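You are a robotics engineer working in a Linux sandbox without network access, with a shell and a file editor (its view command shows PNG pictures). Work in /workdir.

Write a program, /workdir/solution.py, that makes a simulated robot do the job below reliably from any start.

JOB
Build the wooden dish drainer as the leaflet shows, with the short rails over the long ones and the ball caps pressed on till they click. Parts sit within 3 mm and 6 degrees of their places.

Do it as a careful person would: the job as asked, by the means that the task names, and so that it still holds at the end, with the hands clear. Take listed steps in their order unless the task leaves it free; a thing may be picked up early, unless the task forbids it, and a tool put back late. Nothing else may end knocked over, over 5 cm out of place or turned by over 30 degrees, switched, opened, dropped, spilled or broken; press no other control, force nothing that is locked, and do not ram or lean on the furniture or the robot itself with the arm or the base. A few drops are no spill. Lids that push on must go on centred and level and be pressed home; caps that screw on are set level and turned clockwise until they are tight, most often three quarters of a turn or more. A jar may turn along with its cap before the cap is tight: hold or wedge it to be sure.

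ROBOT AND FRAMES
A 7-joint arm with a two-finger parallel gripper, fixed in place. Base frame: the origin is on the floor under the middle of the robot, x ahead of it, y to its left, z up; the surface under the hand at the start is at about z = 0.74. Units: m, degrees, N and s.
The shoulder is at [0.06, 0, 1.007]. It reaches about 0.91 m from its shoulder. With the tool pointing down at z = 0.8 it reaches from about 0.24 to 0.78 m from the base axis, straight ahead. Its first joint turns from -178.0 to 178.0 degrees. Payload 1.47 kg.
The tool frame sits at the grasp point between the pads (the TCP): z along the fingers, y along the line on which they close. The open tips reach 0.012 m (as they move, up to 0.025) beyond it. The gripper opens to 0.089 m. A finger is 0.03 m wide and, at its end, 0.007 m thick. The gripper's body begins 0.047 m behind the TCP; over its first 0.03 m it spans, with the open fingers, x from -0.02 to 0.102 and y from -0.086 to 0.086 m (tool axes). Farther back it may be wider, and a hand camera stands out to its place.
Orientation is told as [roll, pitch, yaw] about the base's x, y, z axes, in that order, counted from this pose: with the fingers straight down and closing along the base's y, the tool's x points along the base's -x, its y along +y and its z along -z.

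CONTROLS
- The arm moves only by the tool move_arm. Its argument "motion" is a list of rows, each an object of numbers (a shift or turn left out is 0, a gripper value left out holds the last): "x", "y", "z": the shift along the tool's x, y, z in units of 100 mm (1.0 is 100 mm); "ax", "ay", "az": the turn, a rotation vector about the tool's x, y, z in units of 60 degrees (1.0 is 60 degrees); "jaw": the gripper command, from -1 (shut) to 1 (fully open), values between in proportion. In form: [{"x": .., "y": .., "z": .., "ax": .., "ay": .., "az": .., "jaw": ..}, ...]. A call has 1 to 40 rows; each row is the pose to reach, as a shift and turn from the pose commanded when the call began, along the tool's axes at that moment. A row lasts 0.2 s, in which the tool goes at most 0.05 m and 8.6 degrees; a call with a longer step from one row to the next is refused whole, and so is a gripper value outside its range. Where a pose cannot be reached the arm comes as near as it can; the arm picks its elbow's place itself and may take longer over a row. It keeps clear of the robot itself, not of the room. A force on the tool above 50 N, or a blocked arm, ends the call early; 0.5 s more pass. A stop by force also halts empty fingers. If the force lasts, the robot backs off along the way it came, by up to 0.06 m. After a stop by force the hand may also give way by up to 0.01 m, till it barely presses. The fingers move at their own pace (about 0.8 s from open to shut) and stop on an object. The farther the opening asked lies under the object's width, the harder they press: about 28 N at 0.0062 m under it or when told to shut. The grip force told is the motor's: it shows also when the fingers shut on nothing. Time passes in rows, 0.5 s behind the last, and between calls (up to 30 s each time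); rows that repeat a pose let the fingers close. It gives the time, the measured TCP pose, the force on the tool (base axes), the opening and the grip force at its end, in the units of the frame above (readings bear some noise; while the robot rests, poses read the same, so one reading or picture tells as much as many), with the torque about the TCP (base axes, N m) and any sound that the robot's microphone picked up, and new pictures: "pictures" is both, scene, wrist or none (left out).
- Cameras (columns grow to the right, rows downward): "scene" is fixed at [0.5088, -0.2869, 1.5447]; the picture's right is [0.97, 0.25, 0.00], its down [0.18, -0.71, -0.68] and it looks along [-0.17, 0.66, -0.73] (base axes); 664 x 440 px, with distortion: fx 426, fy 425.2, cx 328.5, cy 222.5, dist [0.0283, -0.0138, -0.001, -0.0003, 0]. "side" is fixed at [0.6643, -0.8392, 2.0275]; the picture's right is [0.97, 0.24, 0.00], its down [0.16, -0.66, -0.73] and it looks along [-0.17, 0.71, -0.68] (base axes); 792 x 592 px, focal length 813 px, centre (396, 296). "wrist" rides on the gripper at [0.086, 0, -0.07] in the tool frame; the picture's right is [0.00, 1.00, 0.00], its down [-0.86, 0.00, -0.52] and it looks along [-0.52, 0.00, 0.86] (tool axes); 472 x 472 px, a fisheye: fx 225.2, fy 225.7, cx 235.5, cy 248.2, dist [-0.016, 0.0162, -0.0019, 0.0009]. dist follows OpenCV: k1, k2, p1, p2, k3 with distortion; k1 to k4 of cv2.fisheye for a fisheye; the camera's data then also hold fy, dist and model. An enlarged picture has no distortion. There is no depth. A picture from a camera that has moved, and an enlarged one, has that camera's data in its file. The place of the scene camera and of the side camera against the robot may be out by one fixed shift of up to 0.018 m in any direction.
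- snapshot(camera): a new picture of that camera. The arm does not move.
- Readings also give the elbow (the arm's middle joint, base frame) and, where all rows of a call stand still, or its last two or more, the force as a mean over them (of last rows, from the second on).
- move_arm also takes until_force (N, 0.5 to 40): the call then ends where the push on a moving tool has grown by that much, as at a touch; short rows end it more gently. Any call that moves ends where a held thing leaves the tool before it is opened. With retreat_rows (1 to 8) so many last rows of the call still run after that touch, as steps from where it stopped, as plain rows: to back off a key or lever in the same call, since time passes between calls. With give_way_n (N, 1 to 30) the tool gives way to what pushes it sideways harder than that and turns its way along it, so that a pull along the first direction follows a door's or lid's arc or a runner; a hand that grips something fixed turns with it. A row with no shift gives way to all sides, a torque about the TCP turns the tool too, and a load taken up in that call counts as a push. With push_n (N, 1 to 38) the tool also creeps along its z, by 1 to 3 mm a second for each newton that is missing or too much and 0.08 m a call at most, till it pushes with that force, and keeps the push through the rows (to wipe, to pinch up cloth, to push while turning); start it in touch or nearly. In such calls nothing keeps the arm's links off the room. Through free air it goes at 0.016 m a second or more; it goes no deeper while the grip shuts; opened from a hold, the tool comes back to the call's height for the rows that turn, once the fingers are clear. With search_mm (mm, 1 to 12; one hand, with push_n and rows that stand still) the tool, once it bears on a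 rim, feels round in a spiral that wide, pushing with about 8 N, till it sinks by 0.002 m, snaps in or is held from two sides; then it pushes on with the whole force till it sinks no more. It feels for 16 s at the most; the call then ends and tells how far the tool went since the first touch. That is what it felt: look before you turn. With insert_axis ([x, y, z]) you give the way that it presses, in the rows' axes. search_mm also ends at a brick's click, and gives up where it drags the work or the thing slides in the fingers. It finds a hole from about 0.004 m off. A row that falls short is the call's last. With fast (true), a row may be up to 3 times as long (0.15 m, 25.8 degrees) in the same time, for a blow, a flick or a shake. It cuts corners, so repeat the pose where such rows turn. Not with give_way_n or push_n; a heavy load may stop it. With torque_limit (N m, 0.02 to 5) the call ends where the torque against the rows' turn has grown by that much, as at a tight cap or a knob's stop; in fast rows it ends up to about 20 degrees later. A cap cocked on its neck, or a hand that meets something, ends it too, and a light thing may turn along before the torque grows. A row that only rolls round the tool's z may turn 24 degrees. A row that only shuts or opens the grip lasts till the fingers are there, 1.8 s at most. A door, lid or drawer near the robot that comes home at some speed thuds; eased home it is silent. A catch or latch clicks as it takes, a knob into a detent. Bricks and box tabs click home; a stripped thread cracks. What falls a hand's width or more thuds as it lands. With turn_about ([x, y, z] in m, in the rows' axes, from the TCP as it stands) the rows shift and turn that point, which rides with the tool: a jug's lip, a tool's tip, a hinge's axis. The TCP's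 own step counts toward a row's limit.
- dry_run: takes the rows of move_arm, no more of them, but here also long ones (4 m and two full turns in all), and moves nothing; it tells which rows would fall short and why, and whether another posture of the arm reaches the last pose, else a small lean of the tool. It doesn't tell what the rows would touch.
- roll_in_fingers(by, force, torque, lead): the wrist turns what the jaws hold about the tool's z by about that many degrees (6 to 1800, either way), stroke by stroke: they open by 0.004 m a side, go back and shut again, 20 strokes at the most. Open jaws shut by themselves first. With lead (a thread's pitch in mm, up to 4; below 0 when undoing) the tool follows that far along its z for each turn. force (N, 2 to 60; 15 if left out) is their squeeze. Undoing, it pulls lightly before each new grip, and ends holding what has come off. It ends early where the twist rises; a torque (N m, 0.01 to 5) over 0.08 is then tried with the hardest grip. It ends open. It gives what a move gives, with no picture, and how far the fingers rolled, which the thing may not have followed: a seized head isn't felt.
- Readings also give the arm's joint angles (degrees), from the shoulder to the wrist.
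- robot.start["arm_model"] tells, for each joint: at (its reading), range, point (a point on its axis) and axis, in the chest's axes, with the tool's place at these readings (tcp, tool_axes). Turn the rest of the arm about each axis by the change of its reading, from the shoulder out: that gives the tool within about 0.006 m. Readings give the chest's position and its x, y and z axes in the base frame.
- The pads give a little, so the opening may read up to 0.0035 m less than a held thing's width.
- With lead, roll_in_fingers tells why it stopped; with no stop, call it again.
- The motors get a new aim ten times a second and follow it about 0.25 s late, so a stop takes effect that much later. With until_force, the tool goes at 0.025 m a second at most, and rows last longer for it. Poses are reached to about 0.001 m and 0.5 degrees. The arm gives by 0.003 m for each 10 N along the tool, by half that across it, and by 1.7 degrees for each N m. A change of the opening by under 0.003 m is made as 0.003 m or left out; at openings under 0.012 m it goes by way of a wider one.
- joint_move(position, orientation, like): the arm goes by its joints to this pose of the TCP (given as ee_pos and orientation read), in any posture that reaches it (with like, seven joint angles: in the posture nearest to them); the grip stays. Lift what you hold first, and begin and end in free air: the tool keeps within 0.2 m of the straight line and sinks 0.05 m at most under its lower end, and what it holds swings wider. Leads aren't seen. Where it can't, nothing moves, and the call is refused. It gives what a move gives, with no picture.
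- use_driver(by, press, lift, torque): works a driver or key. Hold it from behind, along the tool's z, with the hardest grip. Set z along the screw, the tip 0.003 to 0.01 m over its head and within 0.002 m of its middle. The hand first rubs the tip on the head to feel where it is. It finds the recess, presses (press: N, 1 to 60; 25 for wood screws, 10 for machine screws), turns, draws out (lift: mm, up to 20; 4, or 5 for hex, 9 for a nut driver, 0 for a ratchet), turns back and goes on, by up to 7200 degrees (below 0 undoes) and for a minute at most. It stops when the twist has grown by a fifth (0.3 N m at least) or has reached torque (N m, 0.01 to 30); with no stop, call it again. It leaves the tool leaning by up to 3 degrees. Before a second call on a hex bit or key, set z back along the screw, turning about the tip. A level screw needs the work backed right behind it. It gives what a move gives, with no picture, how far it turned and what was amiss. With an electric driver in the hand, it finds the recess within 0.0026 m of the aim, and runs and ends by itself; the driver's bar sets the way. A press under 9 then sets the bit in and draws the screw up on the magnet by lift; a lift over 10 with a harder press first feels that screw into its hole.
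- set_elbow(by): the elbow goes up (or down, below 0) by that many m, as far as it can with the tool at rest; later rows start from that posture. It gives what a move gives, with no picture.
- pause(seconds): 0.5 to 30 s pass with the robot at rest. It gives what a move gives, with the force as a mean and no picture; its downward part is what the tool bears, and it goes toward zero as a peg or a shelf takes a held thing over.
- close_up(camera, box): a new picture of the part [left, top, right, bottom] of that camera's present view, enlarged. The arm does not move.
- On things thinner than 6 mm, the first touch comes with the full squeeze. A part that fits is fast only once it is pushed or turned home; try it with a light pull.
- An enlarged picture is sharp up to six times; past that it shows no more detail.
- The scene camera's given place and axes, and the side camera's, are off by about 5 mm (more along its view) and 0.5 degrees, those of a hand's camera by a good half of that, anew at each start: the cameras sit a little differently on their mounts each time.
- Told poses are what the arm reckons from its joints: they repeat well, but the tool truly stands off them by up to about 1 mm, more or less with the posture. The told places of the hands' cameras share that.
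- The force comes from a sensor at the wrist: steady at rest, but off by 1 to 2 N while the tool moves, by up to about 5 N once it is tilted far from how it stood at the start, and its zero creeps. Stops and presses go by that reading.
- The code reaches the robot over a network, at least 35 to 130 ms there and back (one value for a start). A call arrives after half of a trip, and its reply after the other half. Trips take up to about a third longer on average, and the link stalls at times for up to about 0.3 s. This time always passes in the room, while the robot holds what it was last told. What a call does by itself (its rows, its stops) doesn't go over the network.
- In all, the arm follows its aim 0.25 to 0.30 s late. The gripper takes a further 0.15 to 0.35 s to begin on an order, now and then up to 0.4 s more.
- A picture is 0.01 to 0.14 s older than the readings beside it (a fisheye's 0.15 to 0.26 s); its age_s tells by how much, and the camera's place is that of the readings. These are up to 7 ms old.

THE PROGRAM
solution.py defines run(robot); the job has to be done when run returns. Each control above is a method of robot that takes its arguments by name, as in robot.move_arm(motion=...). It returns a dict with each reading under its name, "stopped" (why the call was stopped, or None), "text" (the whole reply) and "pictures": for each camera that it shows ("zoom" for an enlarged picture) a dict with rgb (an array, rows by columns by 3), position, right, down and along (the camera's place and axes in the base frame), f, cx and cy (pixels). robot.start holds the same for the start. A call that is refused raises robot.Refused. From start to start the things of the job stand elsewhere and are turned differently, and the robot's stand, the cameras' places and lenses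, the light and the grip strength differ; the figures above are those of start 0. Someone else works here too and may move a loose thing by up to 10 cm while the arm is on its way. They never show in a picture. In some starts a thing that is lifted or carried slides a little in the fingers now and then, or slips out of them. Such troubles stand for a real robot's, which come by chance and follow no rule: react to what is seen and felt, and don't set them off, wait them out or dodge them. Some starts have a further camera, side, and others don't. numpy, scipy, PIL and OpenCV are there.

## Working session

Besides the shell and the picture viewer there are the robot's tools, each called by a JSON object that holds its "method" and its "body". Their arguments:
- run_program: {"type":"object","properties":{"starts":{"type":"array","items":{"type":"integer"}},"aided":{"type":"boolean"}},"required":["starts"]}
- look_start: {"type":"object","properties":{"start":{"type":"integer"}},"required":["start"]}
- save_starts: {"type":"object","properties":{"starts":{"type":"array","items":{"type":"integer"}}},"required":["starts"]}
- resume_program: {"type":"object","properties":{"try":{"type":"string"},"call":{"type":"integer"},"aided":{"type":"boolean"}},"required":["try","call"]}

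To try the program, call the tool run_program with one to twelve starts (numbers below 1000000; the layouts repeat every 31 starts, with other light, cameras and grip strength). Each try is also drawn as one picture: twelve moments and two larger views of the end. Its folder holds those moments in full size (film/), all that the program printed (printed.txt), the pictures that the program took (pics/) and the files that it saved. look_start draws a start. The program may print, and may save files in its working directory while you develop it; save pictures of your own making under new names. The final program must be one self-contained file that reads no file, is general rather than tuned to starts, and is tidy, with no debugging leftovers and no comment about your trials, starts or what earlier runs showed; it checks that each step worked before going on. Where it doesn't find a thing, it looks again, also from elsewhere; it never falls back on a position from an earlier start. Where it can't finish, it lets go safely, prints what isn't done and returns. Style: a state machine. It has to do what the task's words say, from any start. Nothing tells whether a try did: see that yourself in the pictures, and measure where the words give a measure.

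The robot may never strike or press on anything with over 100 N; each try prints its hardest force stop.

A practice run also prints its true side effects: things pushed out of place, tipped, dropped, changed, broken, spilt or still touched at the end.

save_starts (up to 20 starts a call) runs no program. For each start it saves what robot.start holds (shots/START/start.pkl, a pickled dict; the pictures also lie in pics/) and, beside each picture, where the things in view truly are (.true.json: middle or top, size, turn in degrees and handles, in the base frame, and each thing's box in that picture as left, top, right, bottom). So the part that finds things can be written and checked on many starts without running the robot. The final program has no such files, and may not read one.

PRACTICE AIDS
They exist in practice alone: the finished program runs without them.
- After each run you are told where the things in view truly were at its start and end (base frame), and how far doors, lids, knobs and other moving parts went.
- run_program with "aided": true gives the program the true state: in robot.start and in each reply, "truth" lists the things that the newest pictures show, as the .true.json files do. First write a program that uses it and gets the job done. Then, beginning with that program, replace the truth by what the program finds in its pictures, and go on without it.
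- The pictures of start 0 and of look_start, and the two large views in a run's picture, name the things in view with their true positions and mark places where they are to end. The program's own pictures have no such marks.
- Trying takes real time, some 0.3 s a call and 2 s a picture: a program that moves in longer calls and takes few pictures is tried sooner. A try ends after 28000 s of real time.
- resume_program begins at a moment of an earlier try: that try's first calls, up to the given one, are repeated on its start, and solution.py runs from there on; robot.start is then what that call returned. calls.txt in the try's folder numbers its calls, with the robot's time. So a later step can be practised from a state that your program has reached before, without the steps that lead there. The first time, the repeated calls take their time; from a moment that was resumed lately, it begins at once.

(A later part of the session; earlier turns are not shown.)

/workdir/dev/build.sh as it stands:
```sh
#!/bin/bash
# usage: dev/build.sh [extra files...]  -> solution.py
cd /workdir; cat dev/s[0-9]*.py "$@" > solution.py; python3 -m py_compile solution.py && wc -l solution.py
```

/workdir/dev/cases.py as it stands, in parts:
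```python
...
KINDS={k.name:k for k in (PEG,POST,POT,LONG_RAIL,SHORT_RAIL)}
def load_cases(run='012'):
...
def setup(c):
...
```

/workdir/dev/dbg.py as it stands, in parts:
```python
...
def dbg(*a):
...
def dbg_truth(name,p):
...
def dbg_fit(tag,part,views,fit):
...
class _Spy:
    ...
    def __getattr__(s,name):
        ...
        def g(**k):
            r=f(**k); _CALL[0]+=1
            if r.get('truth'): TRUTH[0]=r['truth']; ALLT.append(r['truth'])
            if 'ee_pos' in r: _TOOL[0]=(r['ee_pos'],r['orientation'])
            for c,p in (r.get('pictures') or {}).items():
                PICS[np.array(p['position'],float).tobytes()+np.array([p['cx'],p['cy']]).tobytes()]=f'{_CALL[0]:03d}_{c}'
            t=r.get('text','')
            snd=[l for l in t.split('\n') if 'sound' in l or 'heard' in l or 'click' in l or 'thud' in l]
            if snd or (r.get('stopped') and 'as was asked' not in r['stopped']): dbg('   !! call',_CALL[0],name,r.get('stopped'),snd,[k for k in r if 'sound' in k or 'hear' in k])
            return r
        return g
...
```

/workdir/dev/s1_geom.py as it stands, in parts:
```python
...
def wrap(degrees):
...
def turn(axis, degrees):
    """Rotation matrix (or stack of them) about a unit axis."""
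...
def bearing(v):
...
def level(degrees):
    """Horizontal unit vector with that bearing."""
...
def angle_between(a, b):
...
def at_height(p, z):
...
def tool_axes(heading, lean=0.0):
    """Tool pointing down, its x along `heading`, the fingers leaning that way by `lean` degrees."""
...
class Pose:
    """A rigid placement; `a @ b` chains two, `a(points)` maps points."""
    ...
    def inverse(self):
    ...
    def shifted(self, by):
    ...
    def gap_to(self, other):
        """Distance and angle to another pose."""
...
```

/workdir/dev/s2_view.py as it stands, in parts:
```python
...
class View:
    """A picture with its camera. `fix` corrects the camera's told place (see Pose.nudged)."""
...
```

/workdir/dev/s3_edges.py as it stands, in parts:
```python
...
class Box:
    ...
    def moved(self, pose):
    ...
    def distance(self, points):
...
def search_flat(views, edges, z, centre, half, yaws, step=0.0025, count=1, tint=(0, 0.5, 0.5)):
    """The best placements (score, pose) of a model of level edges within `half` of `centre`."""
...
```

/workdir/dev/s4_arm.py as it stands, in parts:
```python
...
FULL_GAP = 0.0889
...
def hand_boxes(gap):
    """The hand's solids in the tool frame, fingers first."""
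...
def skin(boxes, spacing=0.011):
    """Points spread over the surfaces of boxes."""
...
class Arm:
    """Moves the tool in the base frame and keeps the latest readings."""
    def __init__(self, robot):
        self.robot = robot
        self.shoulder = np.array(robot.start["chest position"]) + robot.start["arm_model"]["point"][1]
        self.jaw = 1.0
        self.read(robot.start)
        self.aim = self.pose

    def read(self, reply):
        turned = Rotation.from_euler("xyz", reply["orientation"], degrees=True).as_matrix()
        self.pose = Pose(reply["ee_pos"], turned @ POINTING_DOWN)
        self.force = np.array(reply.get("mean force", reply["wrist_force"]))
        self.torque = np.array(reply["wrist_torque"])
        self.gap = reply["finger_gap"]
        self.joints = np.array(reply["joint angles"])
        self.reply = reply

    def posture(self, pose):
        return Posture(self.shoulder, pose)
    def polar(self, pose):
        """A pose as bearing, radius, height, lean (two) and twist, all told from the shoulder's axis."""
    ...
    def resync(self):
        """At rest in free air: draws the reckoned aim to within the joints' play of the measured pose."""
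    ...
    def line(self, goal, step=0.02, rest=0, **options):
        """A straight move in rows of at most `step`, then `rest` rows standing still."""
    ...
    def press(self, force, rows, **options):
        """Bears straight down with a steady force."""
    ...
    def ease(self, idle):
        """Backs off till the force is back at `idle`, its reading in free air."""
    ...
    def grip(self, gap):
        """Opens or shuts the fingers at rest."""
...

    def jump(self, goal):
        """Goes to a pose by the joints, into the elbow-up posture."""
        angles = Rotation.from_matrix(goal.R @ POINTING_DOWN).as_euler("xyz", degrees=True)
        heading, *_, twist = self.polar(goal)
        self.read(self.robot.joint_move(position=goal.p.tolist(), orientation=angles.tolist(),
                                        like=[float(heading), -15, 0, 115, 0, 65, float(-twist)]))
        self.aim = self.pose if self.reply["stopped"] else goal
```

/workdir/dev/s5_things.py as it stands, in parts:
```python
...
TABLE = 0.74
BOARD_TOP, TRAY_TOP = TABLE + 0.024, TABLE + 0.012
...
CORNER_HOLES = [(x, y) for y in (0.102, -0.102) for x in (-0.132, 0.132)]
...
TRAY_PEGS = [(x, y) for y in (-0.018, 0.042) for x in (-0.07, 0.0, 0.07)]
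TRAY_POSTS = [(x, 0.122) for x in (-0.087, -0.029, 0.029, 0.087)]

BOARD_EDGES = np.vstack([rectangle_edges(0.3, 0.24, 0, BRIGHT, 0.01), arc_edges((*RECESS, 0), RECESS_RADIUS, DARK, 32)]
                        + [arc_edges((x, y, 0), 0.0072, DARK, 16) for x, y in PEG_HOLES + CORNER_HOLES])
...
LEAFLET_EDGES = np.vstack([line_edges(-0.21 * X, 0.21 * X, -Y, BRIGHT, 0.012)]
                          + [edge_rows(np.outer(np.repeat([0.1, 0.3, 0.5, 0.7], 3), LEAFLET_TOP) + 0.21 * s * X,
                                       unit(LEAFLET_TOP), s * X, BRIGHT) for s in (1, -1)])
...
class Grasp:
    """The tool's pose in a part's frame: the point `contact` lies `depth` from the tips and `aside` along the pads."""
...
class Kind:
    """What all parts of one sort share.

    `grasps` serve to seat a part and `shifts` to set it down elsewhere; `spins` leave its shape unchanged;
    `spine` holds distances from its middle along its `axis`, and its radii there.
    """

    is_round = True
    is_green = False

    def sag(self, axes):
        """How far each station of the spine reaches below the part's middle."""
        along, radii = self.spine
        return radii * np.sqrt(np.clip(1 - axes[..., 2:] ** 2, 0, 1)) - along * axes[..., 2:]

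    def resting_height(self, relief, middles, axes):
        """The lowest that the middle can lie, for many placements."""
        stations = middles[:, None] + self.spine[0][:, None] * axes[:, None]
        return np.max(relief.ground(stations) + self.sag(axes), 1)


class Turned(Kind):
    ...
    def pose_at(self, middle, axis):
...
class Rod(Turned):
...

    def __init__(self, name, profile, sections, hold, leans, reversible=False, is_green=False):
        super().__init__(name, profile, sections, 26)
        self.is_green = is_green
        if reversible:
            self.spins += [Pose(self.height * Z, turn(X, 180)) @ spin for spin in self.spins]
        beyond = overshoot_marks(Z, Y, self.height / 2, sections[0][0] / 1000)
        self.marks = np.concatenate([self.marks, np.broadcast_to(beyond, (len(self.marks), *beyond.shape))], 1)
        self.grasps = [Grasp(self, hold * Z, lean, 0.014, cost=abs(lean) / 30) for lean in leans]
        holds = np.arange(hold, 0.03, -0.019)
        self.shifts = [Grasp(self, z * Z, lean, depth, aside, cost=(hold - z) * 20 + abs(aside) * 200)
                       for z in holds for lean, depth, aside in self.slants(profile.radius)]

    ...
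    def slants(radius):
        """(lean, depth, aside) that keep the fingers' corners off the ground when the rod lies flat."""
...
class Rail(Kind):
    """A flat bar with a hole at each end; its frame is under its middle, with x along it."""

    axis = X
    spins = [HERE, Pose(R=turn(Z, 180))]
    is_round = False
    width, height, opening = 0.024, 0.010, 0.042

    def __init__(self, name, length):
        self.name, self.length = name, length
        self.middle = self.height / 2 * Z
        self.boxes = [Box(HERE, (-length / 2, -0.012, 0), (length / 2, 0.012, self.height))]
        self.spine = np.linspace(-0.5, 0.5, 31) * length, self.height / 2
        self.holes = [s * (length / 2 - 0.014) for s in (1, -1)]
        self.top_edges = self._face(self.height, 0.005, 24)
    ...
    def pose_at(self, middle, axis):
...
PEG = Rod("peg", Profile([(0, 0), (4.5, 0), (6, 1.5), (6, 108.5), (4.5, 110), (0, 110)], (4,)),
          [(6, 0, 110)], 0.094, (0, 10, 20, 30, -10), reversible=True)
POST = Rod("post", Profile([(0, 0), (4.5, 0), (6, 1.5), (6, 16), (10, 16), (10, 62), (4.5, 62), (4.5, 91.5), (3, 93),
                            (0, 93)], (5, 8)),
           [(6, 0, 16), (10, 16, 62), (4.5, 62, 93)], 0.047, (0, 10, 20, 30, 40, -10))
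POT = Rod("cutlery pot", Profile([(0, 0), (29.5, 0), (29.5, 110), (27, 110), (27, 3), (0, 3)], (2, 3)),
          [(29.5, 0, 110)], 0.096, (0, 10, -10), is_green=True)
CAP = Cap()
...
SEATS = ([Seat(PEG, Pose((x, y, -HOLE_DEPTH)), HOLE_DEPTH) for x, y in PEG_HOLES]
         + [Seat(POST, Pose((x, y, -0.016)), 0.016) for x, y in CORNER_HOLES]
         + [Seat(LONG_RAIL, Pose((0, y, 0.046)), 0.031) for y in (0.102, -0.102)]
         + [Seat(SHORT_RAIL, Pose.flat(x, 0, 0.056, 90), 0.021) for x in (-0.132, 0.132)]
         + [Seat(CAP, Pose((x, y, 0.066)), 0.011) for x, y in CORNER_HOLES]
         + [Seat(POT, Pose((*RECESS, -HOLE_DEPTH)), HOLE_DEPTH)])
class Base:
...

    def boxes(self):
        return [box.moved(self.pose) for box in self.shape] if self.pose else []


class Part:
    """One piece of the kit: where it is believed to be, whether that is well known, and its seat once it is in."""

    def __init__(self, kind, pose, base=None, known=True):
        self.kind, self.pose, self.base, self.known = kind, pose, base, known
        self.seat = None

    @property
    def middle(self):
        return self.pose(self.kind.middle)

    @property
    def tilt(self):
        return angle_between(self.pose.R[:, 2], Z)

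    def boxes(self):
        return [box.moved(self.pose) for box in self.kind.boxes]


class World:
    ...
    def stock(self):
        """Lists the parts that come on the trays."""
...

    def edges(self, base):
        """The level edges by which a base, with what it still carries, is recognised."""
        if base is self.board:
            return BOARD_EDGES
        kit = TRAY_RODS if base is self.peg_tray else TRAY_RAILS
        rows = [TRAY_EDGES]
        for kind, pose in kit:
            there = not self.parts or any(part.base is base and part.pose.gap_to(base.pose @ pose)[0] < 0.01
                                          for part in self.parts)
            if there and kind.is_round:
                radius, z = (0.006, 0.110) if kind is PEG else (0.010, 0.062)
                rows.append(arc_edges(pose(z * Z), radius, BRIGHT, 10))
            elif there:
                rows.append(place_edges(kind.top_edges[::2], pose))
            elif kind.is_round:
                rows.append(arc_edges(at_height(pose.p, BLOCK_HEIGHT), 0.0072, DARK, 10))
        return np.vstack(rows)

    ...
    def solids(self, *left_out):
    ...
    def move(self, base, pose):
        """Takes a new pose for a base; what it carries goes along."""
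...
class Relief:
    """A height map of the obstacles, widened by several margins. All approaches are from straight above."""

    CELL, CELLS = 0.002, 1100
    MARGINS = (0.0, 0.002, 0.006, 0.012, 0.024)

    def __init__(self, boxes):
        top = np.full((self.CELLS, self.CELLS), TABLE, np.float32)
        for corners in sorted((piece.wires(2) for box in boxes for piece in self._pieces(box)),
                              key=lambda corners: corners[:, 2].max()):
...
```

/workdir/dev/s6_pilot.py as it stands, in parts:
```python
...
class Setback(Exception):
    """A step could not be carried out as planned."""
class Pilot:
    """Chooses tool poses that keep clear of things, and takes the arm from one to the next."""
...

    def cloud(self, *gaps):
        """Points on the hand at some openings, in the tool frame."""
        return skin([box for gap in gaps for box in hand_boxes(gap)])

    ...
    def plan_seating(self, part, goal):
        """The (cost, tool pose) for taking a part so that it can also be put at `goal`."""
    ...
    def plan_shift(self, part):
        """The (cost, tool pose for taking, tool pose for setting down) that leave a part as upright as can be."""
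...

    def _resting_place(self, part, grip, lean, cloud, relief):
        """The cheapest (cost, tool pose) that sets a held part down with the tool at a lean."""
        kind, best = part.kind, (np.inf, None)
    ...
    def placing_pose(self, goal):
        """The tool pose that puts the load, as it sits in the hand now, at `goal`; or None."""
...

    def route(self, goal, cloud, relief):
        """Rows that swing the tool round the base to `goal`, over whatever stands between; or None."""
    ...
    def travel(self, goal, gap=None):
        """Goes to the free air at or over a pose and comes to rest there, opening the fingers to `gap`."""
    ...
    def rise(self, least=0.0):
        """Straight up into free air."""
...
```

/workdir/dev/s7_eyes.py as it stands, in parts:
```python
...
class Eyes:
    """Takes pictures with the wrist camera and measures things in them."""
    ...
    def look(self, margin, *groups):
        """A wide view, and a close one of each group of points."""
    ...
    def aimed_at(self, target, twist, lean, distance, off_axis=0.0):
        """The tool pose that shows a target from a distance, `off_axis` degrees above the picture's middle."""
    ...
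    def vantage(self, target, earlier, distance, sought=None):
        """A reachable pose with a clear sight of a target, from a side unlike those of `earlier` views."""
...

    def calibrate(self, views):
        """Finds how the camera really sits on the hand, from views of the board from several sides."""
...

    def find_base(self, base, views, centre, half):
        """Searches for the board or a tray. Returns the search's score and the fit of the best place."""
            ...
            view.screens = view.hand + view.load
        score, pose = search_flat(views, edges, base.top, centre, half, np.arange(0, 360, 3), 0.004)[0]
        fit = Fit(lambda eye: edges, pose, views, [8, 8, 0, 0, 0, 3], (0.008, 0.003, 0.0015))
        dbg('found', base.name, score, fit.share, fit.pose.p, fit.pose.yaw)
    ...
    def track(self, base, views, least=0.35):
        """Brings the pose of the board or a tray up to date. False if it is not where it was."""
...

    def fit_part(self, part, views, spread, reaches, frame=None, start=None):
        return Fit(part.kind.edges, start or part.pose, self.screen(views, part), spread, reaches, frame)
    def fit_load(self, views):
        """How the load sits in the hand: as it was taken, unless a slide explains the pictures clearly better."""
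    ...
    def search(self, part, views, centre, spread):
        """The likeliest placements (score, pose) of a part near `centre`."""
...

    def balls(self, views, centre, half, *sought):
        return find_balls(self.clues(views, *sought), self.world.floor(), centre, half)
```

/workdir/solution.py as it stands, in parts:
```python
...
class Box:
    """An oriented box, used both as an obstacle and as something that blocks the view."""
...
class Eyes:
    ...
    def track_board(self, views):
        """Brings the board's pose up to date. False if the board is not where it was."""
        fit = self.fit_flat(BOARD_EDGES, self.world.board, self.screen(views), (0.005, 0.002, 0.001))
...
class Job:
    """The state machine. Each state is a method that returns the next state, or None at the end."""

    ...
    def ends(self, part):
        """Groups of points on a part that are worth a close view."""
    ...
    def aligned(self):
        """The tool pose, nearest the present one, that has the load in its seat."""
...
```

```bash
cd /workdir; cp -r dev dev_bak_0050; python3 - <<'E'
import re
def sub(f,a,b,n=1):
    s=open(f).read(); assert s.count(a)>=1,(f,a); open(f,'w').write(s.replace(a,b) if n==0 else s.replace(a,b,n))
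f='dev/s4_arm.py'
sub(f,"""        self.jaw = 1.0
        self.read(robot.start)""","""        self.jaw, self.heard = 1.0, ""
        self.read(robot.start)""")
sub(f,"""        self.reply = reply

""","""        self.heard += str(reply.get("heard", ""))
        self.reply = reply

""")
sub(f,'''    def jump(self, goal):''','''    def wait(self, seconds):
        self.read(self.robot.pause(seconds=seconds))

    def raise_elbow(self):
        """Undoes the sideways drift of the elbow."""
        if abs(wrap(self.joints[2])) > 20:
            self.read(self.robot.set_elbow(by=0.1))
            self.resync()

    def jump(self, goal):''')
f='dev/s5_things.py'
sub(f,'''class Part:
    """One piece of the kit: where it is believed to be, whether that is well known, and its seat once it is in."""

    def __init__(self, kind, pose, base=None, known=True):
        self.kind, self.pose, self.base, self.known = kind, pose, base, known
        self.seat = None
''','''KNOWN, ROUGH, LOST = "known", "roughly known", "lost"


class Part:
    """One piece of the kit: where it is believed to be, how well that is known, and its seat once it is in."""

    def __init__(self, kind, pose, base=None, status=KNOWN):
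        self.kind, self.pose, self.base, self.status = kind, pose, base, status
        self.seat = None
''')
sub(f,'''    def boxes(self):
        return [box.moved(self.pose) for box in self.kind.boxes]


class World:''','''    def boxes(self):
        if self.status == LOST:
            return [Box(Pose(at_height(self.middle, TABLE)), (-0.1, -0.1, 0), (0.1, 0.1, 0.03 + self.kind.height))]
        return [box.moved(self.pose) for box in self.kind.boxes]


class World:''')
sub(f,'''    def sag(self, axes):''','''    def usable(self, grasps):
        """Those grasps in which the part keeps clear of the hand behind the fingers."""
        body, hand = skin(self.boxes), hand_boxes(self.width)[4:]
        return [grasp for grasp in grasps if min(box.distance(grasp.tool.inverse()(body)).min() for box in hand) > 0.003]

    def sag(self, axes):''')
sub(f,'''        self.shifts = [Grasp(self, z * Z, lean, depth, aside, cost=(hold - z) * 20 + abs(aside) * 200)
                       for z in holds for lean, depth, aside in self.slants(profile.radius)]''',
'''        self.shifts = self.usable(Grasp(self, z * Z, lean, depth, aside, cost=(hold - z) * 20 + abs(aside) * 200)
                                  for z in holds for lean, depth, aside in self.slants(profile.radius))''')
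f='dev/s6_pilot.py'
sub(f,'''    def _resting_place(self''','''    def plan_rest(self):
        """The tool pose that sets the load down safely, as it sits in the hand now; or None."""
        kind = self.load.kind
        cloud, relief = self.cloud(kind.width, kind.opening), Relief(self.world.solids(self.load))
        tilts = {lean: angle_between(tool_axes(0, lean) @ self.grip.R[:, 2], Z) for lean in range(-30, 91)}
        for lean in sorted(tilts, key=tilts.get)[:20:4]:
            rest = self._resting_place(self.load, self.grip, lean, cloud, relief)[1]
            if rest:
                return rest
        return None

    def _resting_place(self''')
E
cat > /tmp/t.py <<'E'
exec(open('/workdir/dev/cases.py').read())
import time
for k in (PEG,POST,POT): print(k.name,len(k.shifts),len(k.usable(k.grasps)),len(k.grasps), sorted({(round(angle_between(g.tool.R[:,2],-Z))) for g in k.shifts}))
class A(Arm):
    def __init__(s): s.shoulder=np.array([.06,0,1.007])
cs=load_cases(); F=pickle.load(open('v/found.pkl','rb'))
for i,n,p,R,e in F:
    w,_=setup(cs[i]); kind=KINDS[n]; pose=Pose(p,R); ax=pose.R@kind.axis
    if kind is PEG and ax[2]<0: ax=-ax
    pose=kind.pose_at(pose(kind.middle),ax); part=Part(kind,pose)
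    if part.tilt<7 and kind.is_round: part.pose=kind.pose_at(part.middle,Z)
    w.parts.append(part); P=Pilot(A(),w)
    seat=[s for s in SEATS if s.kind is kind and all(np.linalg.norm((w.board.pose@s.pose)(kind.middle)-q.middle)>.006 for q in w.parts if q is not part)][0]
    t0=time.time(); c,tool=P.plan_seating(part,w.board.pose@seat.pose); t1=time.time()
    out=f'{i} {n} tilt {part.tilt:.0f} z {part.middle[2]:.3f} r {np.hypot(*(part.middle-P.arm.shoulder)[:2]):.2f} seat {c:.1f} ({t1-t0:.1f}s)'
    if c>12:
        c,take,rest=P.plan_shift(part); out+=f' shift {c:.1f} ({time.time()-t1:.1f}s)'
        if take: out+=f' take {np.round(P.arm.polar(take)[3:])} rest {np.round(P.arm.polar(rest)[3:])} tilt {angle_between((rest@take.inverse()@part.pose).R[:,2],Z):.0f}'
    print(out,flush=True)
E
time python3 /tmp/t.py
```

```text
peg 109 5 5 [0, 20, 30, 35, 40, 45, 55, 65, 70, 75, 80, 90]
post 28 6 6 [0, 20, 30, 35, 40, 45, 55, 65, 70, 75, 80, 90]
cutlery pot 97 3 3 [0, 20, 30, 35, 40, 45, 55, 65, 70, 75, 80, 90]
0 peg tilt 0 z 0.819 r 0.42 seat 1.1 (0.2s)
1 peg tilt 0 z 0.819 r 0.35 seat 1.2 (0.2s)
2 post tilt 0 z 0.816 r 0.55 seat 0.0 (0.1s)
3 post tilt 0 z 0.811 r 0.29 seat 0.0 (0.1s)
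4 long rail tilt 0 z 0.767 r 0.51 seat 4.7 (0.1s)
5 cutlery pot tilt 89 z 0.781 r 0.35 seat inf (0.1s) shift 8.7 (4.6s) take [-6. 27. 47.] rest [ 51.  41. 129.] tilt 0
6 peg tilt 0 z 0.807 r 0.50 seat 1.6 (0.2s)
7 peg tilt 0 z 0.819 r 0.50 seat 1.0 (0.2s)
8 peg tilt 90 z 0.769 r 0.51 seat inf (0.1s) shift 13.2 (2.7s) take [59. -6. 84.] rest [ 2. 30. -3.] tilt 0
8 post tilt 0 z 0.816 r 0.56 seat 0.1 (0.1s)
9 peg tilt 89 z 0.769 r 0.51 seat inf (0.1s) shift 13.2 (3.5s) take [59. -6. 84.] rest [ 2. 30. -3.] tilt 0
9 post tilt 0 z 0.798 r 0.50 seat 0.0 (0.1s)
10 long rail tilt 0 z 0.766 r 0.68 seat 8.4 (0.1s)
12 peg tilt 0 z 0.820 r 0.49 seat 1.1 (0.2s)
13 peg tilt 0 z 0.801 r 0.46 seat 1.1 (0.2s)
14 post tilt 0 z 0.816 r 0.62 seat 0.6 (0.2s)
15 post tilt 0 z 0.798 r 0.61 seat 0.7 (0.2s)
16 long rail tilt 0 z 0.766 r 0.49 seat 7.3 (0.2s)
17 cutlery pot tilt 0 z 0.808 r 0.49 seat 0.7 (0.2s)
18 peg tilt 0 z 0.819 r 0.60 seat 0.0 (0.1s)
19 peg tilt 0 z 0.795 r 0.53 seat 1.0 (0.2s)
20 peg tilt 89 z 0.769 r 0.63 seat inf (0.1s) shift inf (0.6s)
20 post tilt 90 z 0.773 r 0.50 seat inf (0.1s) shift 12.0 (0.4s) take [   4.   -9. -157.] rest [-80.   3. -92.] tilt 0
21 peg tilt 89 z 0.770 r 0.51 seat inf (0.1s) shift 9.7 (6.1s) take [56. 22. 94.] rest [-4. 30.  8.] tilt 0
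21 post tilt 0 z 0.787 r 0.50 seat 0.7 (0.2s)
24 peg tilt 0 z 0.819 r 0.44 seat 1.0 (0.2s)
25 peg tilt 0 z 0.819 r 0.41 seat 1.0 (0.2s)
26 post tilt 0 z 0.816 r 0.52 seat 0.2 (0.1s)
27 peg tilt 90 z 0.769 r 0.47 seat inf (0.1s) shift 10.0 (3.3s) take [60. -6. 84.] rest [ 4. 30. -8.] tilt 180
27 post tilt 89 z 0.774 r 0.37 seat inf (0.1s) shift 42.1 (0.3s) take [ -2.  -9. 168.] rest [ 72.  35. 116.] tilt 0
28 short rail tilt 0 z 0.744 r 0.52 seat inf (0.1s) shift inf (0.1s)
30 peg tilt 0 z 0.795 r 0.59 seat 1.1 (0.2s)
31 peg tilt 0 z 0.819 r 0.56 seat 1.1 (0.2s)
32 post tilt 106 z 0.768 r 0.72 seat inf (0.1s) shift 39.1 (0.3s) take [-28.  -9.  77.] rest [ 73. -32.  66.] tilt 0
33 post tilt 0 z 0.816 r 0.72 seat 0.8 (0.1s)
36 peg tilt 0 z 0.819 r 0.58 seat 1.0 (0.2s)
37 peg tilt 0 z 0.821 r 0.55 seat 1.0 (0.2s)
38 peg tilt 89 z 0.769 r 0.58 seat inf (0.1s) shift 13.8 (0.9s) take [61.  5. 95.] rest [ 14.  26. -28.] tilt 180
38 post tilt 53 z 0.774 r 0.62 seat inf (0.1s) shift 11.0 (0.4s) take [ 14.  18. 141.] rest [ 14.  26. -28.] tilt 0
39 peg tilt 90 z 0.772 r 0.58 seat inf (0.1s) shift 13.8 (1.1s) take [ 19.  10. -16.] rest [-75.  -4. -87.] tilt 0
39 post tilt 91 z 0.761 r 0.64 seat inf (0.1s) shift inf (0.1s)
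42 peg tilt 0 z 0.819 r 0.58 seat 0.1 (0.1s)
43 peg tilt 89 z 0.774 r 0.54 seat inf (0.1s) shift 47.1 (1.0s) take [ -12.  -18. -170.] rest [ -68.   32. -115.] tilt 180
44 peg tilt 90 z 0.774 r 0.54 seat inf (0.1s) shift 47.1 (0.9s) take [ -13.  -16. -171.] rest [-75.   7. -95.] tilt 0
44 post tilt 0 z 0.810 r 0.60 seat 0.9 (0.2s)
45 long rail tilt 3 z 0.776 r 0.63 seat 4.1 (0.1s)
real	0m37.003s
user	0m36.142s
sys	0m0.605s
```

```bash
cd /workdir; cat > dev/s8_job.py <<'E'


# ---------------------------------------------------------------- the job

class Job:
    """The state machine. Each state is a method that returns the next state, or None at the end."""

    SETBACKS_PER_STEP, SHIFTS_PER_STEP, INSPECTIONS = 14, 9, 3

    def __init__(self, robot):
        self.robot = robot
        self.arm, self.world = Arm(robot), World()
        self.pilot = Pilot(self.arm, self.world)
        self.eyes = Eyes(robot, self.arm, self.world, self.pilot)
        self.seat = self.part = self.hold = self.rest = None
        self.setbacks = self.shifts = self.jams = self.inspections = 0
        self.trouble, self.leads, self.dead_ends = "", [], []

    def run(self):
        state = self.find_board
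        while state:
            dbg('==', state.__name__, self.part and self.part.kind.name, self.arm.reply['time_s'], self.arm.joints)
            try:
                state = state()
            except (Setback, self.robot.Refused, ValueError) as error:
                dbg('SETBACK', repr(error), '' if isinstance(error, Setback) else traceback.format_exc())
                self.trouble = str(error)
                self.setbacks += 1
                if self.setbacks > self.SETBACKS_PER_STEP + 2:
                    state = self.report
                else:
                    state = self.recover

    # -- getting to know the table

    def overlook(self, heading, radius=0.40):
        return Pose(at_height(self.arm.shoulder + radius * level(heading), 1.1), tool_axes(heading, 18))

    def find_board(self):
        """Finds the board in the first pictures, or else by looking round, and confirms it from above."""
        arm, board = self.arm, self.world.board
        heading = bearing(arm.pose.p - arm.shoulder)
        if self.setbacks:
            heading = (0, 50, -50, 100, -100)[(self.setbacks - 1) % 5]
            arm.jump(self.overlook(heading))
            views = [self.eyes.wide()]
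        else:
            views = [View(picture, np.zeros(6)) for picture in self.robot.start["pictures"].values()]
        found = [search_flat([view], BOARD_EDGES, BOARD_TOP, arm.shoulder + 0.3 * level(heading), 0.65,
                             np.arange(0, 360, 3), 0.004)[0] for view in views]
        guess = max(found, key=lambda option: option[0])[1]
        arm.jump(self.overlook(bearing(guess.p - arm.shoulder), 0.38))
        arm.run([arm.aim] * 2)
        score, fit = self.eyes.find_base(board, [self.eyes.wide()], guess.p, 0.12)
        if score < 0.4:
            raise Setback("the board is not in sight")
        board.pose = fit.pose
        return self.survey

    def survey(self):
        """Calibrates the camera on the board and maps the leaflet, the trays and the loose parts."""
        world, eyes = self.world, self.eyes
        middle = world.board.pose.p
        heading = bearing(middle - self.arm.shoulder)
        views = []
        for side in (0, 38, -38):
            self.pilot.travel(self.overlook(heading + side + 9 * np.sin(2 * self.setbacks)))
            views.append(eyes.wide())
        world.leaflet = search_flat(views, LEAFLET_EDGES, TABLE, middle + 0.22 * level(heading), 0.25,
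                                    heading + np.arange(-150, -29, 3), 0.005, tint=(0, 0, 1))[0][1]
        near = []
        for twist, lean in ((-80, 0), (80, 0), (0, 14)):
            self.pilot.travel(eyes.aimed_at(middle, twist, lean, 0.27))
            near += eyes.look(0.01, world.board.pose([(x, y, 0) for x, y in CORNER_HOLES]))
        eyes.calibrate(views + near)
        dbg('fix', eyes.fix, world.board.pose.p, world.board.pose.yaw)
        if not eyes.track(world.board, near):
            raise Setback("the board has moved")
        for tray in (world.peg_tray, world.rail_tray):
            score, fit = eyes.find_base(tray, views, middle, 0.5)
            if score < 0.3 or fit.share < 0.3:
                raise Setback(f"the {tray.name} is not in sight")
            tray.pose = fit.pose
        world.stock()

        views += near[::2]
        pot = Part(POT, world.peg_tray.pose @ Pose(TRAY_POT), status=ROUGH)
        pot.pose = eyes.search(pot, views[:3], pot.middle, 0.06)[0][1]
        world.parts.append(pot)
        dbg('pot', pot.pose.p, pot.tilt, dbg_truth('pot', pot.middle))
        world.parts += [Part(CAP, CAP.pose_at(ball, Z), status=ROUGH) for ball in eyes.balls(views, middle, 0.55)[:4]]
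        return self.choose

    def choose(self):
        """Takes up the leaflet's next step."""
        seat = next(iter(self.world.empty_seats()), None)
        if seat is None:
            return self.inspect
        if seat is not self.seat:
            self.seat, self.part = seat, None
            self.setbacks = self.shifts = self.jams = 0
            self.dead_ends = []
            self.arm.raise_elbow()
        if self.part is None or self.part.seat:
            loose = [part for part in self.world.parts if part.kind is seat.kind and not part.seat]
            if loose:
                self.part = min(loose, key=lambda part: np.linalg.norm(part.middle - self.world.board.pose.p))
            else:
                self.part = Part(seat.kind, self.world.peg_tray.pose)
                self.world.parts.append(self.part)
                self.lose(self.part.pose)
        return {KNOWN: self.approach, ROUGH: self.study, LOST: self.hunt}[self.part.status]

    # -- finding a part

    def lose(self, pose):
        """Notes that the part has to be searched for: twice where it was last, then in a ring round there."""
        part = self.part
        part.pose, part.status, part.seat = pose, LOST, None
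        if not self.leads:
            self.leads = [part.middle] * 2 + list(part.middle + 0.17 * level(np.array([0, 120, 240, 60, 180, 300])))

    def hunt(self):
        """Searches for a part that was dropped or moved."""
        part, eyes = self.part, self.eyes
        self.lose(part.pose)
        centre = at_height(self.leads.pop(0), TRAY_TOP + 0.02)
        views = eyes.circle(centre, 0.26, part, lambda wide: [])
        if part.base and not eyes.follow(part.base, views):
            part.base = None
        eyes.follow(self.world.board, views)
        if part.kind is CAP:
            found = [(-np.linalg.norm(ball - centre), CAP.pose_at(ball, Z)) for ball in eyes.balls(views, centre, 0.4, part)]
        else:
            found = [option for option in eyes.search(part, views, centre, 0.07) if option[0] > 0.3]
        dbg('hunt', centre, [(round(s, 2), p(part.kind.middle).round(3)) for s, p in found[:4]])
        if not found:
            raise Setback(f"a {part.kind.name} cannot be found")

        def promise(option):
            middle = option[1](part.kind.middle)
            return option[0] - 0.15 * sum(np.linalg.norm(middle - point) < 0.03 for point in self.dead_ends)

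        part.pose, part.status = max(found, key=promise)[1], ROUGH
        return self.study

    def study(self):
        """Looks closely at a part from three sides, to learn just how it stands or lies."""
        part, kind, eyes = self.part, self.part.kind, self.eyes
        views = eyes.circle(part.middle, 0.16 if kind is CAP else 0.22, part, lambda wide: eyes.spot(part, wide))
        eyes.follow(self.world.board, views)
        fit = eyes.measure(part, views)
        dbg_fit('study', part, views[1::2] if kind.is_round else views[::3], fit)
        if fit.share < 0.3:
            self.dead_ends.append(part.middle)
            self.lose(part.pose)
            raise Setback(f"a {kind.name} is not where it was")
        part.pose, part.status, self.leads = fit.pose, KNOWN, []
        part.seat = self.world.seat_under(part)
        part.base = self.world.board if part.seat else None
        return self.choose

    # -- handling a part

    def approach(self):
        """Chooses a grasp, goes over it and checks the part's place from there."""
        part, kind = self.part, self.part.kind
        cost, hold = self.pilot.plan_seating(part, self.world.board.pose @ self.seat.pose)
        if kind is CAP and part.tilt > 1:
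            cost += 30 + part.tilt
        self.rest = None
        if cost > 25 and self.shifts < self.SHIFTS_PER_STEP:
            shift_cost, take, rest = self.pilot.plan_shift(part)
            dbg('shift', cost, shift_cost)
            if shift_cost < cost:
                cost, hold, self.rest = shift_cost, take, rest
        if not np.isfinite(cost):
            part.status = ROUGH
            self.setbacks += 4
            raise Setback(f"a {kind.name} lies where the hand cannot take it")
        dbg('hold', cost, self.arm.polar(hold))
        self.pilot.travel(hold, kind.opening)
        views = self.eyes.look(kind.width, *part.ends())
        frame = Pose(part.middle)
        spread = [3, 3, 0, 0, 0, 0 if kind.is_round and part.tilt < 1 else 2]
        fit = self.eyes.fit_part(part, views, spread, (0.005, 0.002, 0.001), frame)
        dbg_fit('approach', part, views, fit)
        if fit.share < 0.3:
            part.status = ROUGH
            raise Setback(f"a {kind.name} is not where it was")
        self.hold, part.pose = fit.pose @ part.pose.inverse() @ hold, fit.pose
        return self.pick

    def pick(self):
        arm, part = self.arm, self.part
        part.status = ROUGH
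        arm.line(Pose(at_height(self.hold.p, arm.aim.p[2] - 0.005), self.hold.R), 0.005)
        stopped = arm.line(self.hold, 0.005, rest=1, until_force=6)
        dbg('down', stopped, (arm.pose.p - self.hold.p) * 1000, arm.force)
        if stopped and arm.pose.p[2] - self.hold.p[2] > 0.002:
            raise Setback(f"the hand met something on its way to a {part.kind.name}")
        grip = arm.pose.inverse() @ part.pose
        arm.grip(0)
        dbg('shut', arm.gap, arm.force, arm.torque)
        if not self.pilot.holds(part):
            arm.grip(part.kind.opening)
            raise Setback(f"the fingers missed a {part.kind.name}")
        self.pilot.load, self.pilot.grip = part, grip.shifted(-grip(part.kind.middle)[1] * Y)
        part.base, part.status = None, KNOWN
        self.pilot.rise(0.03)
        return self.set_down if self.rest else self.carry

    def set_down(self):
        """Puts the load on a free spot, from where it can be taken in a better way."""
        arm, part = self.arm, self.part
        self.pilot.travel(self.rest)
        self.shifts += 1
        stopped = arm.line(self.rest.shifted(-0.006 * Z), 0.003, until_force=3)
        dbg('rest', stopped, (arm.pose.p - self.rest.p) * 1000, arm.force)
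        self.pilot.let_go()
        part.status = ROUGH
        self.pilot.rise()
        return self.study

    def carry(self):
        goal = self.pilot.placing_pose(self.world.board.pose @ self.seat.pose)
        if goal is None:
            self.rest = self.pilot.plan_rest()
            raise Setback(f"a {self.part.kind.name} cannot be brought to its place as it is held")
        dbg('goal', self.arm.polar(goal))
        self.pilot.travel(goal.shifted((self.seat.entry + 0.012) * Z))
        return self.align

    def align(self):
        """Measures the board and the load in the same pictures."""
        arm, part, kind, seat, board = self.arm, self.part, self.part.kind, self.seat, self.world.board
        part.pose, before = arm.pose @ self.pilot.grip, board.pose
        groups = part.ends()
        if kind.is_round:
            groups = [[part.pose.p, (board.pose @ seat.pose)(seat.entry * Z)], [part.pose(kind.height * Z)]]
        views = self.eyes.look(kind.width, *groups)
        if not self.eyes.follow(board, views):
            raise Setback("the board is not where it was")
        if before.gap_to(board.pose)[0] > 0.008:
            return self.carry
        self.pilot.grip = arm.pose.inverse() @ self.eyes.fit_load(views).pose
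        return self.insert if self.pilot.is_ready(board.pose @ seat.pose) else self.carry

    def insert(self):
        """Lowers the load by feel. If it catches on the rim, it is pressed lightly and left to find its way."""
        arm, seat = self.arm, self.seat
        goal = self.pilot.aligned(self.world.board.pose @ seat.pose)
        arm.line(goal.shifted((seat.entry + 0.008) * Z), 0.005)
        arm.line(goal.shifted((seat.entry + 0.003) * Z), 0.003, rest=2)
        idle, arm.heard = arm.force, ""
        stopped = arm.line(goal.shifted(-0.008 * Z), 0.003, until_force=5)
        dbg('in', (stopped or '')[:30], (arm.pose.p - goal.p) * 1000, arm.force - idle)

        def height():
            self.pilot.check_load()
            return arm.pose.p[2] - goal.p[2]

        if height() > 0.003:
            arm.press(9, 8, give_way_n=1.5)
            dbg('PRESS', arm.reply['stopped'], (arm.pose.p - goal.p) * 1000, arm.force - idle)
            arm.ease(idle)
        if height() > seat.entry - 0.005 and self.jams:
            arm.press(8, 3, search_mm=4)
            dbg('SEARCH', arm.reply['stopped'], (arm.pose.p - goal.p) * 1000, arm.force - idle)
            arm.ease(idle)
        if self.part.kind is CAP:
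            for force in (15, 25, 35):
                if "click" not in arm.heard:
                    arm.press(force, 8, give_way_n=3)
                    dbg('CLICK?', force, arm.heard, arm.reply['stopped'], (arm.pose.p - goal.p) * 1000, arm.force - idle)
            arm.ease(idle)
        if height() > seat.entry - 0.005:
            self.jams += 1
            raise Setback(f"a {self.part.kind.name} does not go in")
        return self.release

    def release(self):
        """Lets go and checks that the part sits in its place."""
        part, kind, board = self.part, self.part.kind, self.world.board
        self.pilot.let_go()
        part.pose, part.status = board.pose @ self.seat.pose, ROUGH
        self.pilot.rise()
        part.base = board
        views = self.eyes.look(0.03, *part.ends())
        self.eyes.follow(board, views)
        fit = self.eyes.fit_part(part, views, [0.5, 0.5, 2, 1, 1, 0], (0.003, 0.0015, 0.001))
        dbg_fit('seated', part, views, fit)
        if fit.share < 0.3 or abs(fit.change[2]) > 2:
            return self.study
        part.seat, part.status = self.seat, KNOWN
        return self.choose

    # -- setbacks and the end

    def recover(self):
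        """Gets the hand into free air, finds out whether it still has its load, and takes up the step again."""
        arm, pilot = self.arm, self.pilot
        arm.wait(1.0)
        if pilot.load and not pilot.holds(pilot.load):
            self.lose(arm.pose @ pilot.grip)
            pilot.load = None
            arm.wait(2.0)
        arm.resync()
        pilot.rise()
        if self.setbacks > self.SETBACKS_PER_STEP:
            return self.give_up
        if not self.world.parts:
            return self.find_board
        if pilot.load and self.jams >= 3:
            self.rest, self.jams = pilot.plan_rest(), 1
        if pilot.load:
            return self.set_down if self.rest else self.carry
        return self.choose

    def inspect(self):
        """Looks the finished drainer over from three sides."""
        world = self.world
        self.inspections += 1
        views = self.eyes.circle(world.board.pose(0.05 * Z), 0.27, None, lambda wide: [])
        self.eyes.follow(world.board, views)
        for part in world.parts:
            fit = self.eyes.fit_part(part, views, [1, 1, 2, 1, 1, 0], (0.003, 0.0015))
            dbg('final', part.kind.name, fit.change, fit.support, fit.share, dbg_truth(part.kind.name, fit.pose(part.kind.middle)))
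        return self.withdraw

    def give_up(self):
        """Sets down what the hand holds."""
        if self.pilot.load:
            self.rest = self.pilot.plan_rest() or self.arm.aim
            self.pilot.travel(self.rest)
            self.arm.line(self.arm.aim.shifted(-0.2 * Z), 0.005, until_force=3)
            self.pilot.let_go()
            self.pilot.rise()
        return self.withdraw

    def withdraw(self):
        self.pilot.travel(self.overlook(bearing(self.arm.pose.p - self.arm.shoulder), 0.34), FULL_GAP)
        return self.report

    def report(self):
        missing = [seat.kind.name for seat in self.world.empty_seats()]
        if missing:
            counts = ", ".join(f"{missing.count(name)} x {name}" for name in dict.fromkeys(missing))
            print(f"Not done: {counts} still to be fitted ({self.trouble}).")
        else:
            print("The dish drainer is built.")


def run(robot):
    Job(robot).run()
E
python3 - <<'E'
def sub(f,a,b,n=1):
    s=open(f).read(); assert s.count(a)>=1,(f,a); open(f,'w').write(s.replace(a,b) if n==0 else s.replace(a,b,n))
f='dev/s5_things.py'
sub(f,'''TRAY_POSTS = [(x, 0.122) for x in (-0.087, -0.029, 0.029, 0.087)]
''','''TRAY_POSTS = [(x, 0.122) for x in (-0.087, -0.029, 0.029, 0.087)]
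TRAY_POT = (0.0, -0.1, 0.0)
''')
sub(f,'''    def boxes(self):
        if self.status == LOST:''','''    def ends(self):
        """Groups of points on it that are worth a close view."""
        if self.kind.is_round:
            return [self.pose([(0, 0, 0), self.kind.height * Z])]
        return [self.pose([(x, 0, 0), (0.7 * x, 0, 0)]) for x in self.kind.holes]

    def boxes(self):
        if self.status == LOST:''')
sub(f,'''    def edges(self, base):''','''    def empty_seats(self):
        return [seat for seat in SEATS if all(part.seat is not seat for part in self.parts)]

    def seat_under(self, part):
        """The empty seat in which a part is found to sit, or None."""
        kind = part.kind
        for seat in self.empty_seats():
            pose = self.board.pose @ seat.pose
            swing = angle_between(pose.R @ kind.axis, part.pose.R @ kind.axis)
            if (seat.kind is kind and np.linalg.norm(pose(kind.middle) - part.middle) < 0.0025
                    and min(swing, 180 - swing if kind.is_reversible else swing) < 5):
                return seat
        return None

    def edges(self, base):''')
sub(f,'''    is_green = False

''','''    is_green = is_reversible = False

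''')
sub(f,'''        self.is_green = is_green
        if reversible:''','''        self.is_green, self.is_reversible = is_green, is_reversible
        if is_reversible:''')
sub(f,'hold, leans, reversible=False, is_green=False)','hold, leans, is_reversible=False, is_green=False)')
sub(f,'reversible=True)','is_reversible=True)')
sub(f,'''    is_round = False
''','''    is_round, is_reversible = False, True
''')
f='dev/s6_pilot.py'
sub(f,'''    def cloud(self, *gaps):''','''    def holds(self, part):
        return abs(self.arm.gap - part.kind.width) < 0.004

    def check_load(self):
        if not self.holds(self.load):
            raise Setback(f"a {self.load.kind.name} slipped out of the fingers")

    def let_go(self):
        self.load.pose = self.arm.pose @ self.grip
        self.arm.grip(self.load.kind.opening)
        self.load = None

    def cloud(self, *gaps):''')
sub(f,'''    def route(self, goal, cloud, relief):''','''    def aligned(self, goal):
        """The tool pose, nearest the present one, that puts the load at `goal`."""
        spin = (goal.inverse() @ self.arm.pose @ self.grip).yaw
        spin = spin if self.load.kind.is_round else 180 * round(spin / 180)
        return goal @ Pose(R=turn(Z, spin)) @ self.grip.inverse()

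    def is_ready(self, goal):
        """Whether only a small turn of the tool is left to line the load up with `goal`."""
        return self.arm.pose.gap_to(self.aligned(goal))[1] < 4

    def route(self, goal, cloud, relief):''')
f='dev/s7_eyes.py'
sub(f,'''    def calibrate(self, views):''','''    def circle(self, target, distance, sought, details):
        """Wide views of a target from three sides, each followed by close views of what `details(wide)` names."""
        views = []
        for _ in range(3):
            self.pilot.travel(self.vantage(target, views, distance, sought), FULL_GAP)
            wide = self.wide()
            views += [wide] + [self.close(wide, points, 0.015) for points in details(wide)]
        return views

    def spot(self, part, wide):
        """The points of a part to enlarge. A ball is first looked up in the wide view, as it may have rolled."""
        balls = self.balls([wide], part.middle, 0.03, part) if part.kind is CAP else []
        if balls:
            part.pose = CAP.pose_at(balls[0], Z)
        return part.ends()

    def calibrate(self, views):''')
sub(f,'''    def find_base(self, base, views, centre, half):''','''    def find_base(self, base, views, centre, half, yaws=range(0, 360, 3)):''')
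sub(f,'''centre, half, np.arange(0, 360, 3), 0.004)[0]
        fit = Fit''','''centre, half, yaws, 0.004)[0]
        fit = Fit''')
sub(f,'''    def fit_part(self, part''','''    def follow(self, base, views):
        """As `track`, but searches the neighbourhood if the board or tray has been moved."""
        if self.track(base, views):
            return True
        score, fit = self.find_base(base, views, base.pose.p, 0.13, base.pose.yaw + np.arange(-60, 61, 3))
        if score > 0.25 and fit.share > 0.4:
            self.world.move(base, fit.pose)
        return score > 0.25 and fit.share > 0.4

    def fit_part(self, part''')
sub(f,'''    def balls(self, views''','''    def measure(self, part, views):
        """The best fit of a roughly known part, which may stand or lie in any way."""
        kind = part.kind
        close = [view for view in views if view.model is None]
        wide = [view for view in views if view.model]
        found = self.search(part, close, part.middle, 0.004) if kind is CAP else self.search(part, wide, part.middle, 0.02)
        dbg('measure', [(round(s, 2), round(angle_between(p.R[:, 2], Z))) for s, p in found])
        fits = []
        for score, pose in found[:4]:
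            swing = 8 if kind is CAP else 3
            fit = self.fit_part(part, views, [3, 3, 3, swing, swing, 0 if kind.is_round else 2], (0.003, 0.0015, 0.001),
                                pose @ Pose(kind.middle), pose)
            fits.append((score + fit.share, fit))
        fit = max(fits, key=lambda option: option[0])[1]
        middle, axis = fit.pose(kind.middle), fit.pose.R @ kind.axis
        fit.pose = kind.pose_at(middle, -axis if kind.is_reversible and axis[2] < 0 else axis)
        dbg('   tilt', angle_between(fit.pose.R[:, 2], Z), fit.doubt)
        if kind.is_round and angle_between(fit.pose.R[:, 2], Z) < (12 if kind is CAP else 2):
            fit.pose = kind.pose_at(middle, Z)
        return fit

    def balls(self, views''')
f='dev/dbg.py'
sub(f,'''            snd=[l for l in t.split('\\n') if 'sound' in l or 'heard' in l or 'click' in l or 'thud' in l]
''','''            snd=r.get('heard')
''')
sub(f,",[k for k in r if 'sound' in k or 'hear' in k])",")")
E
dev/build.sh dev/dbg.py
```

```text
1926 solution.py
```

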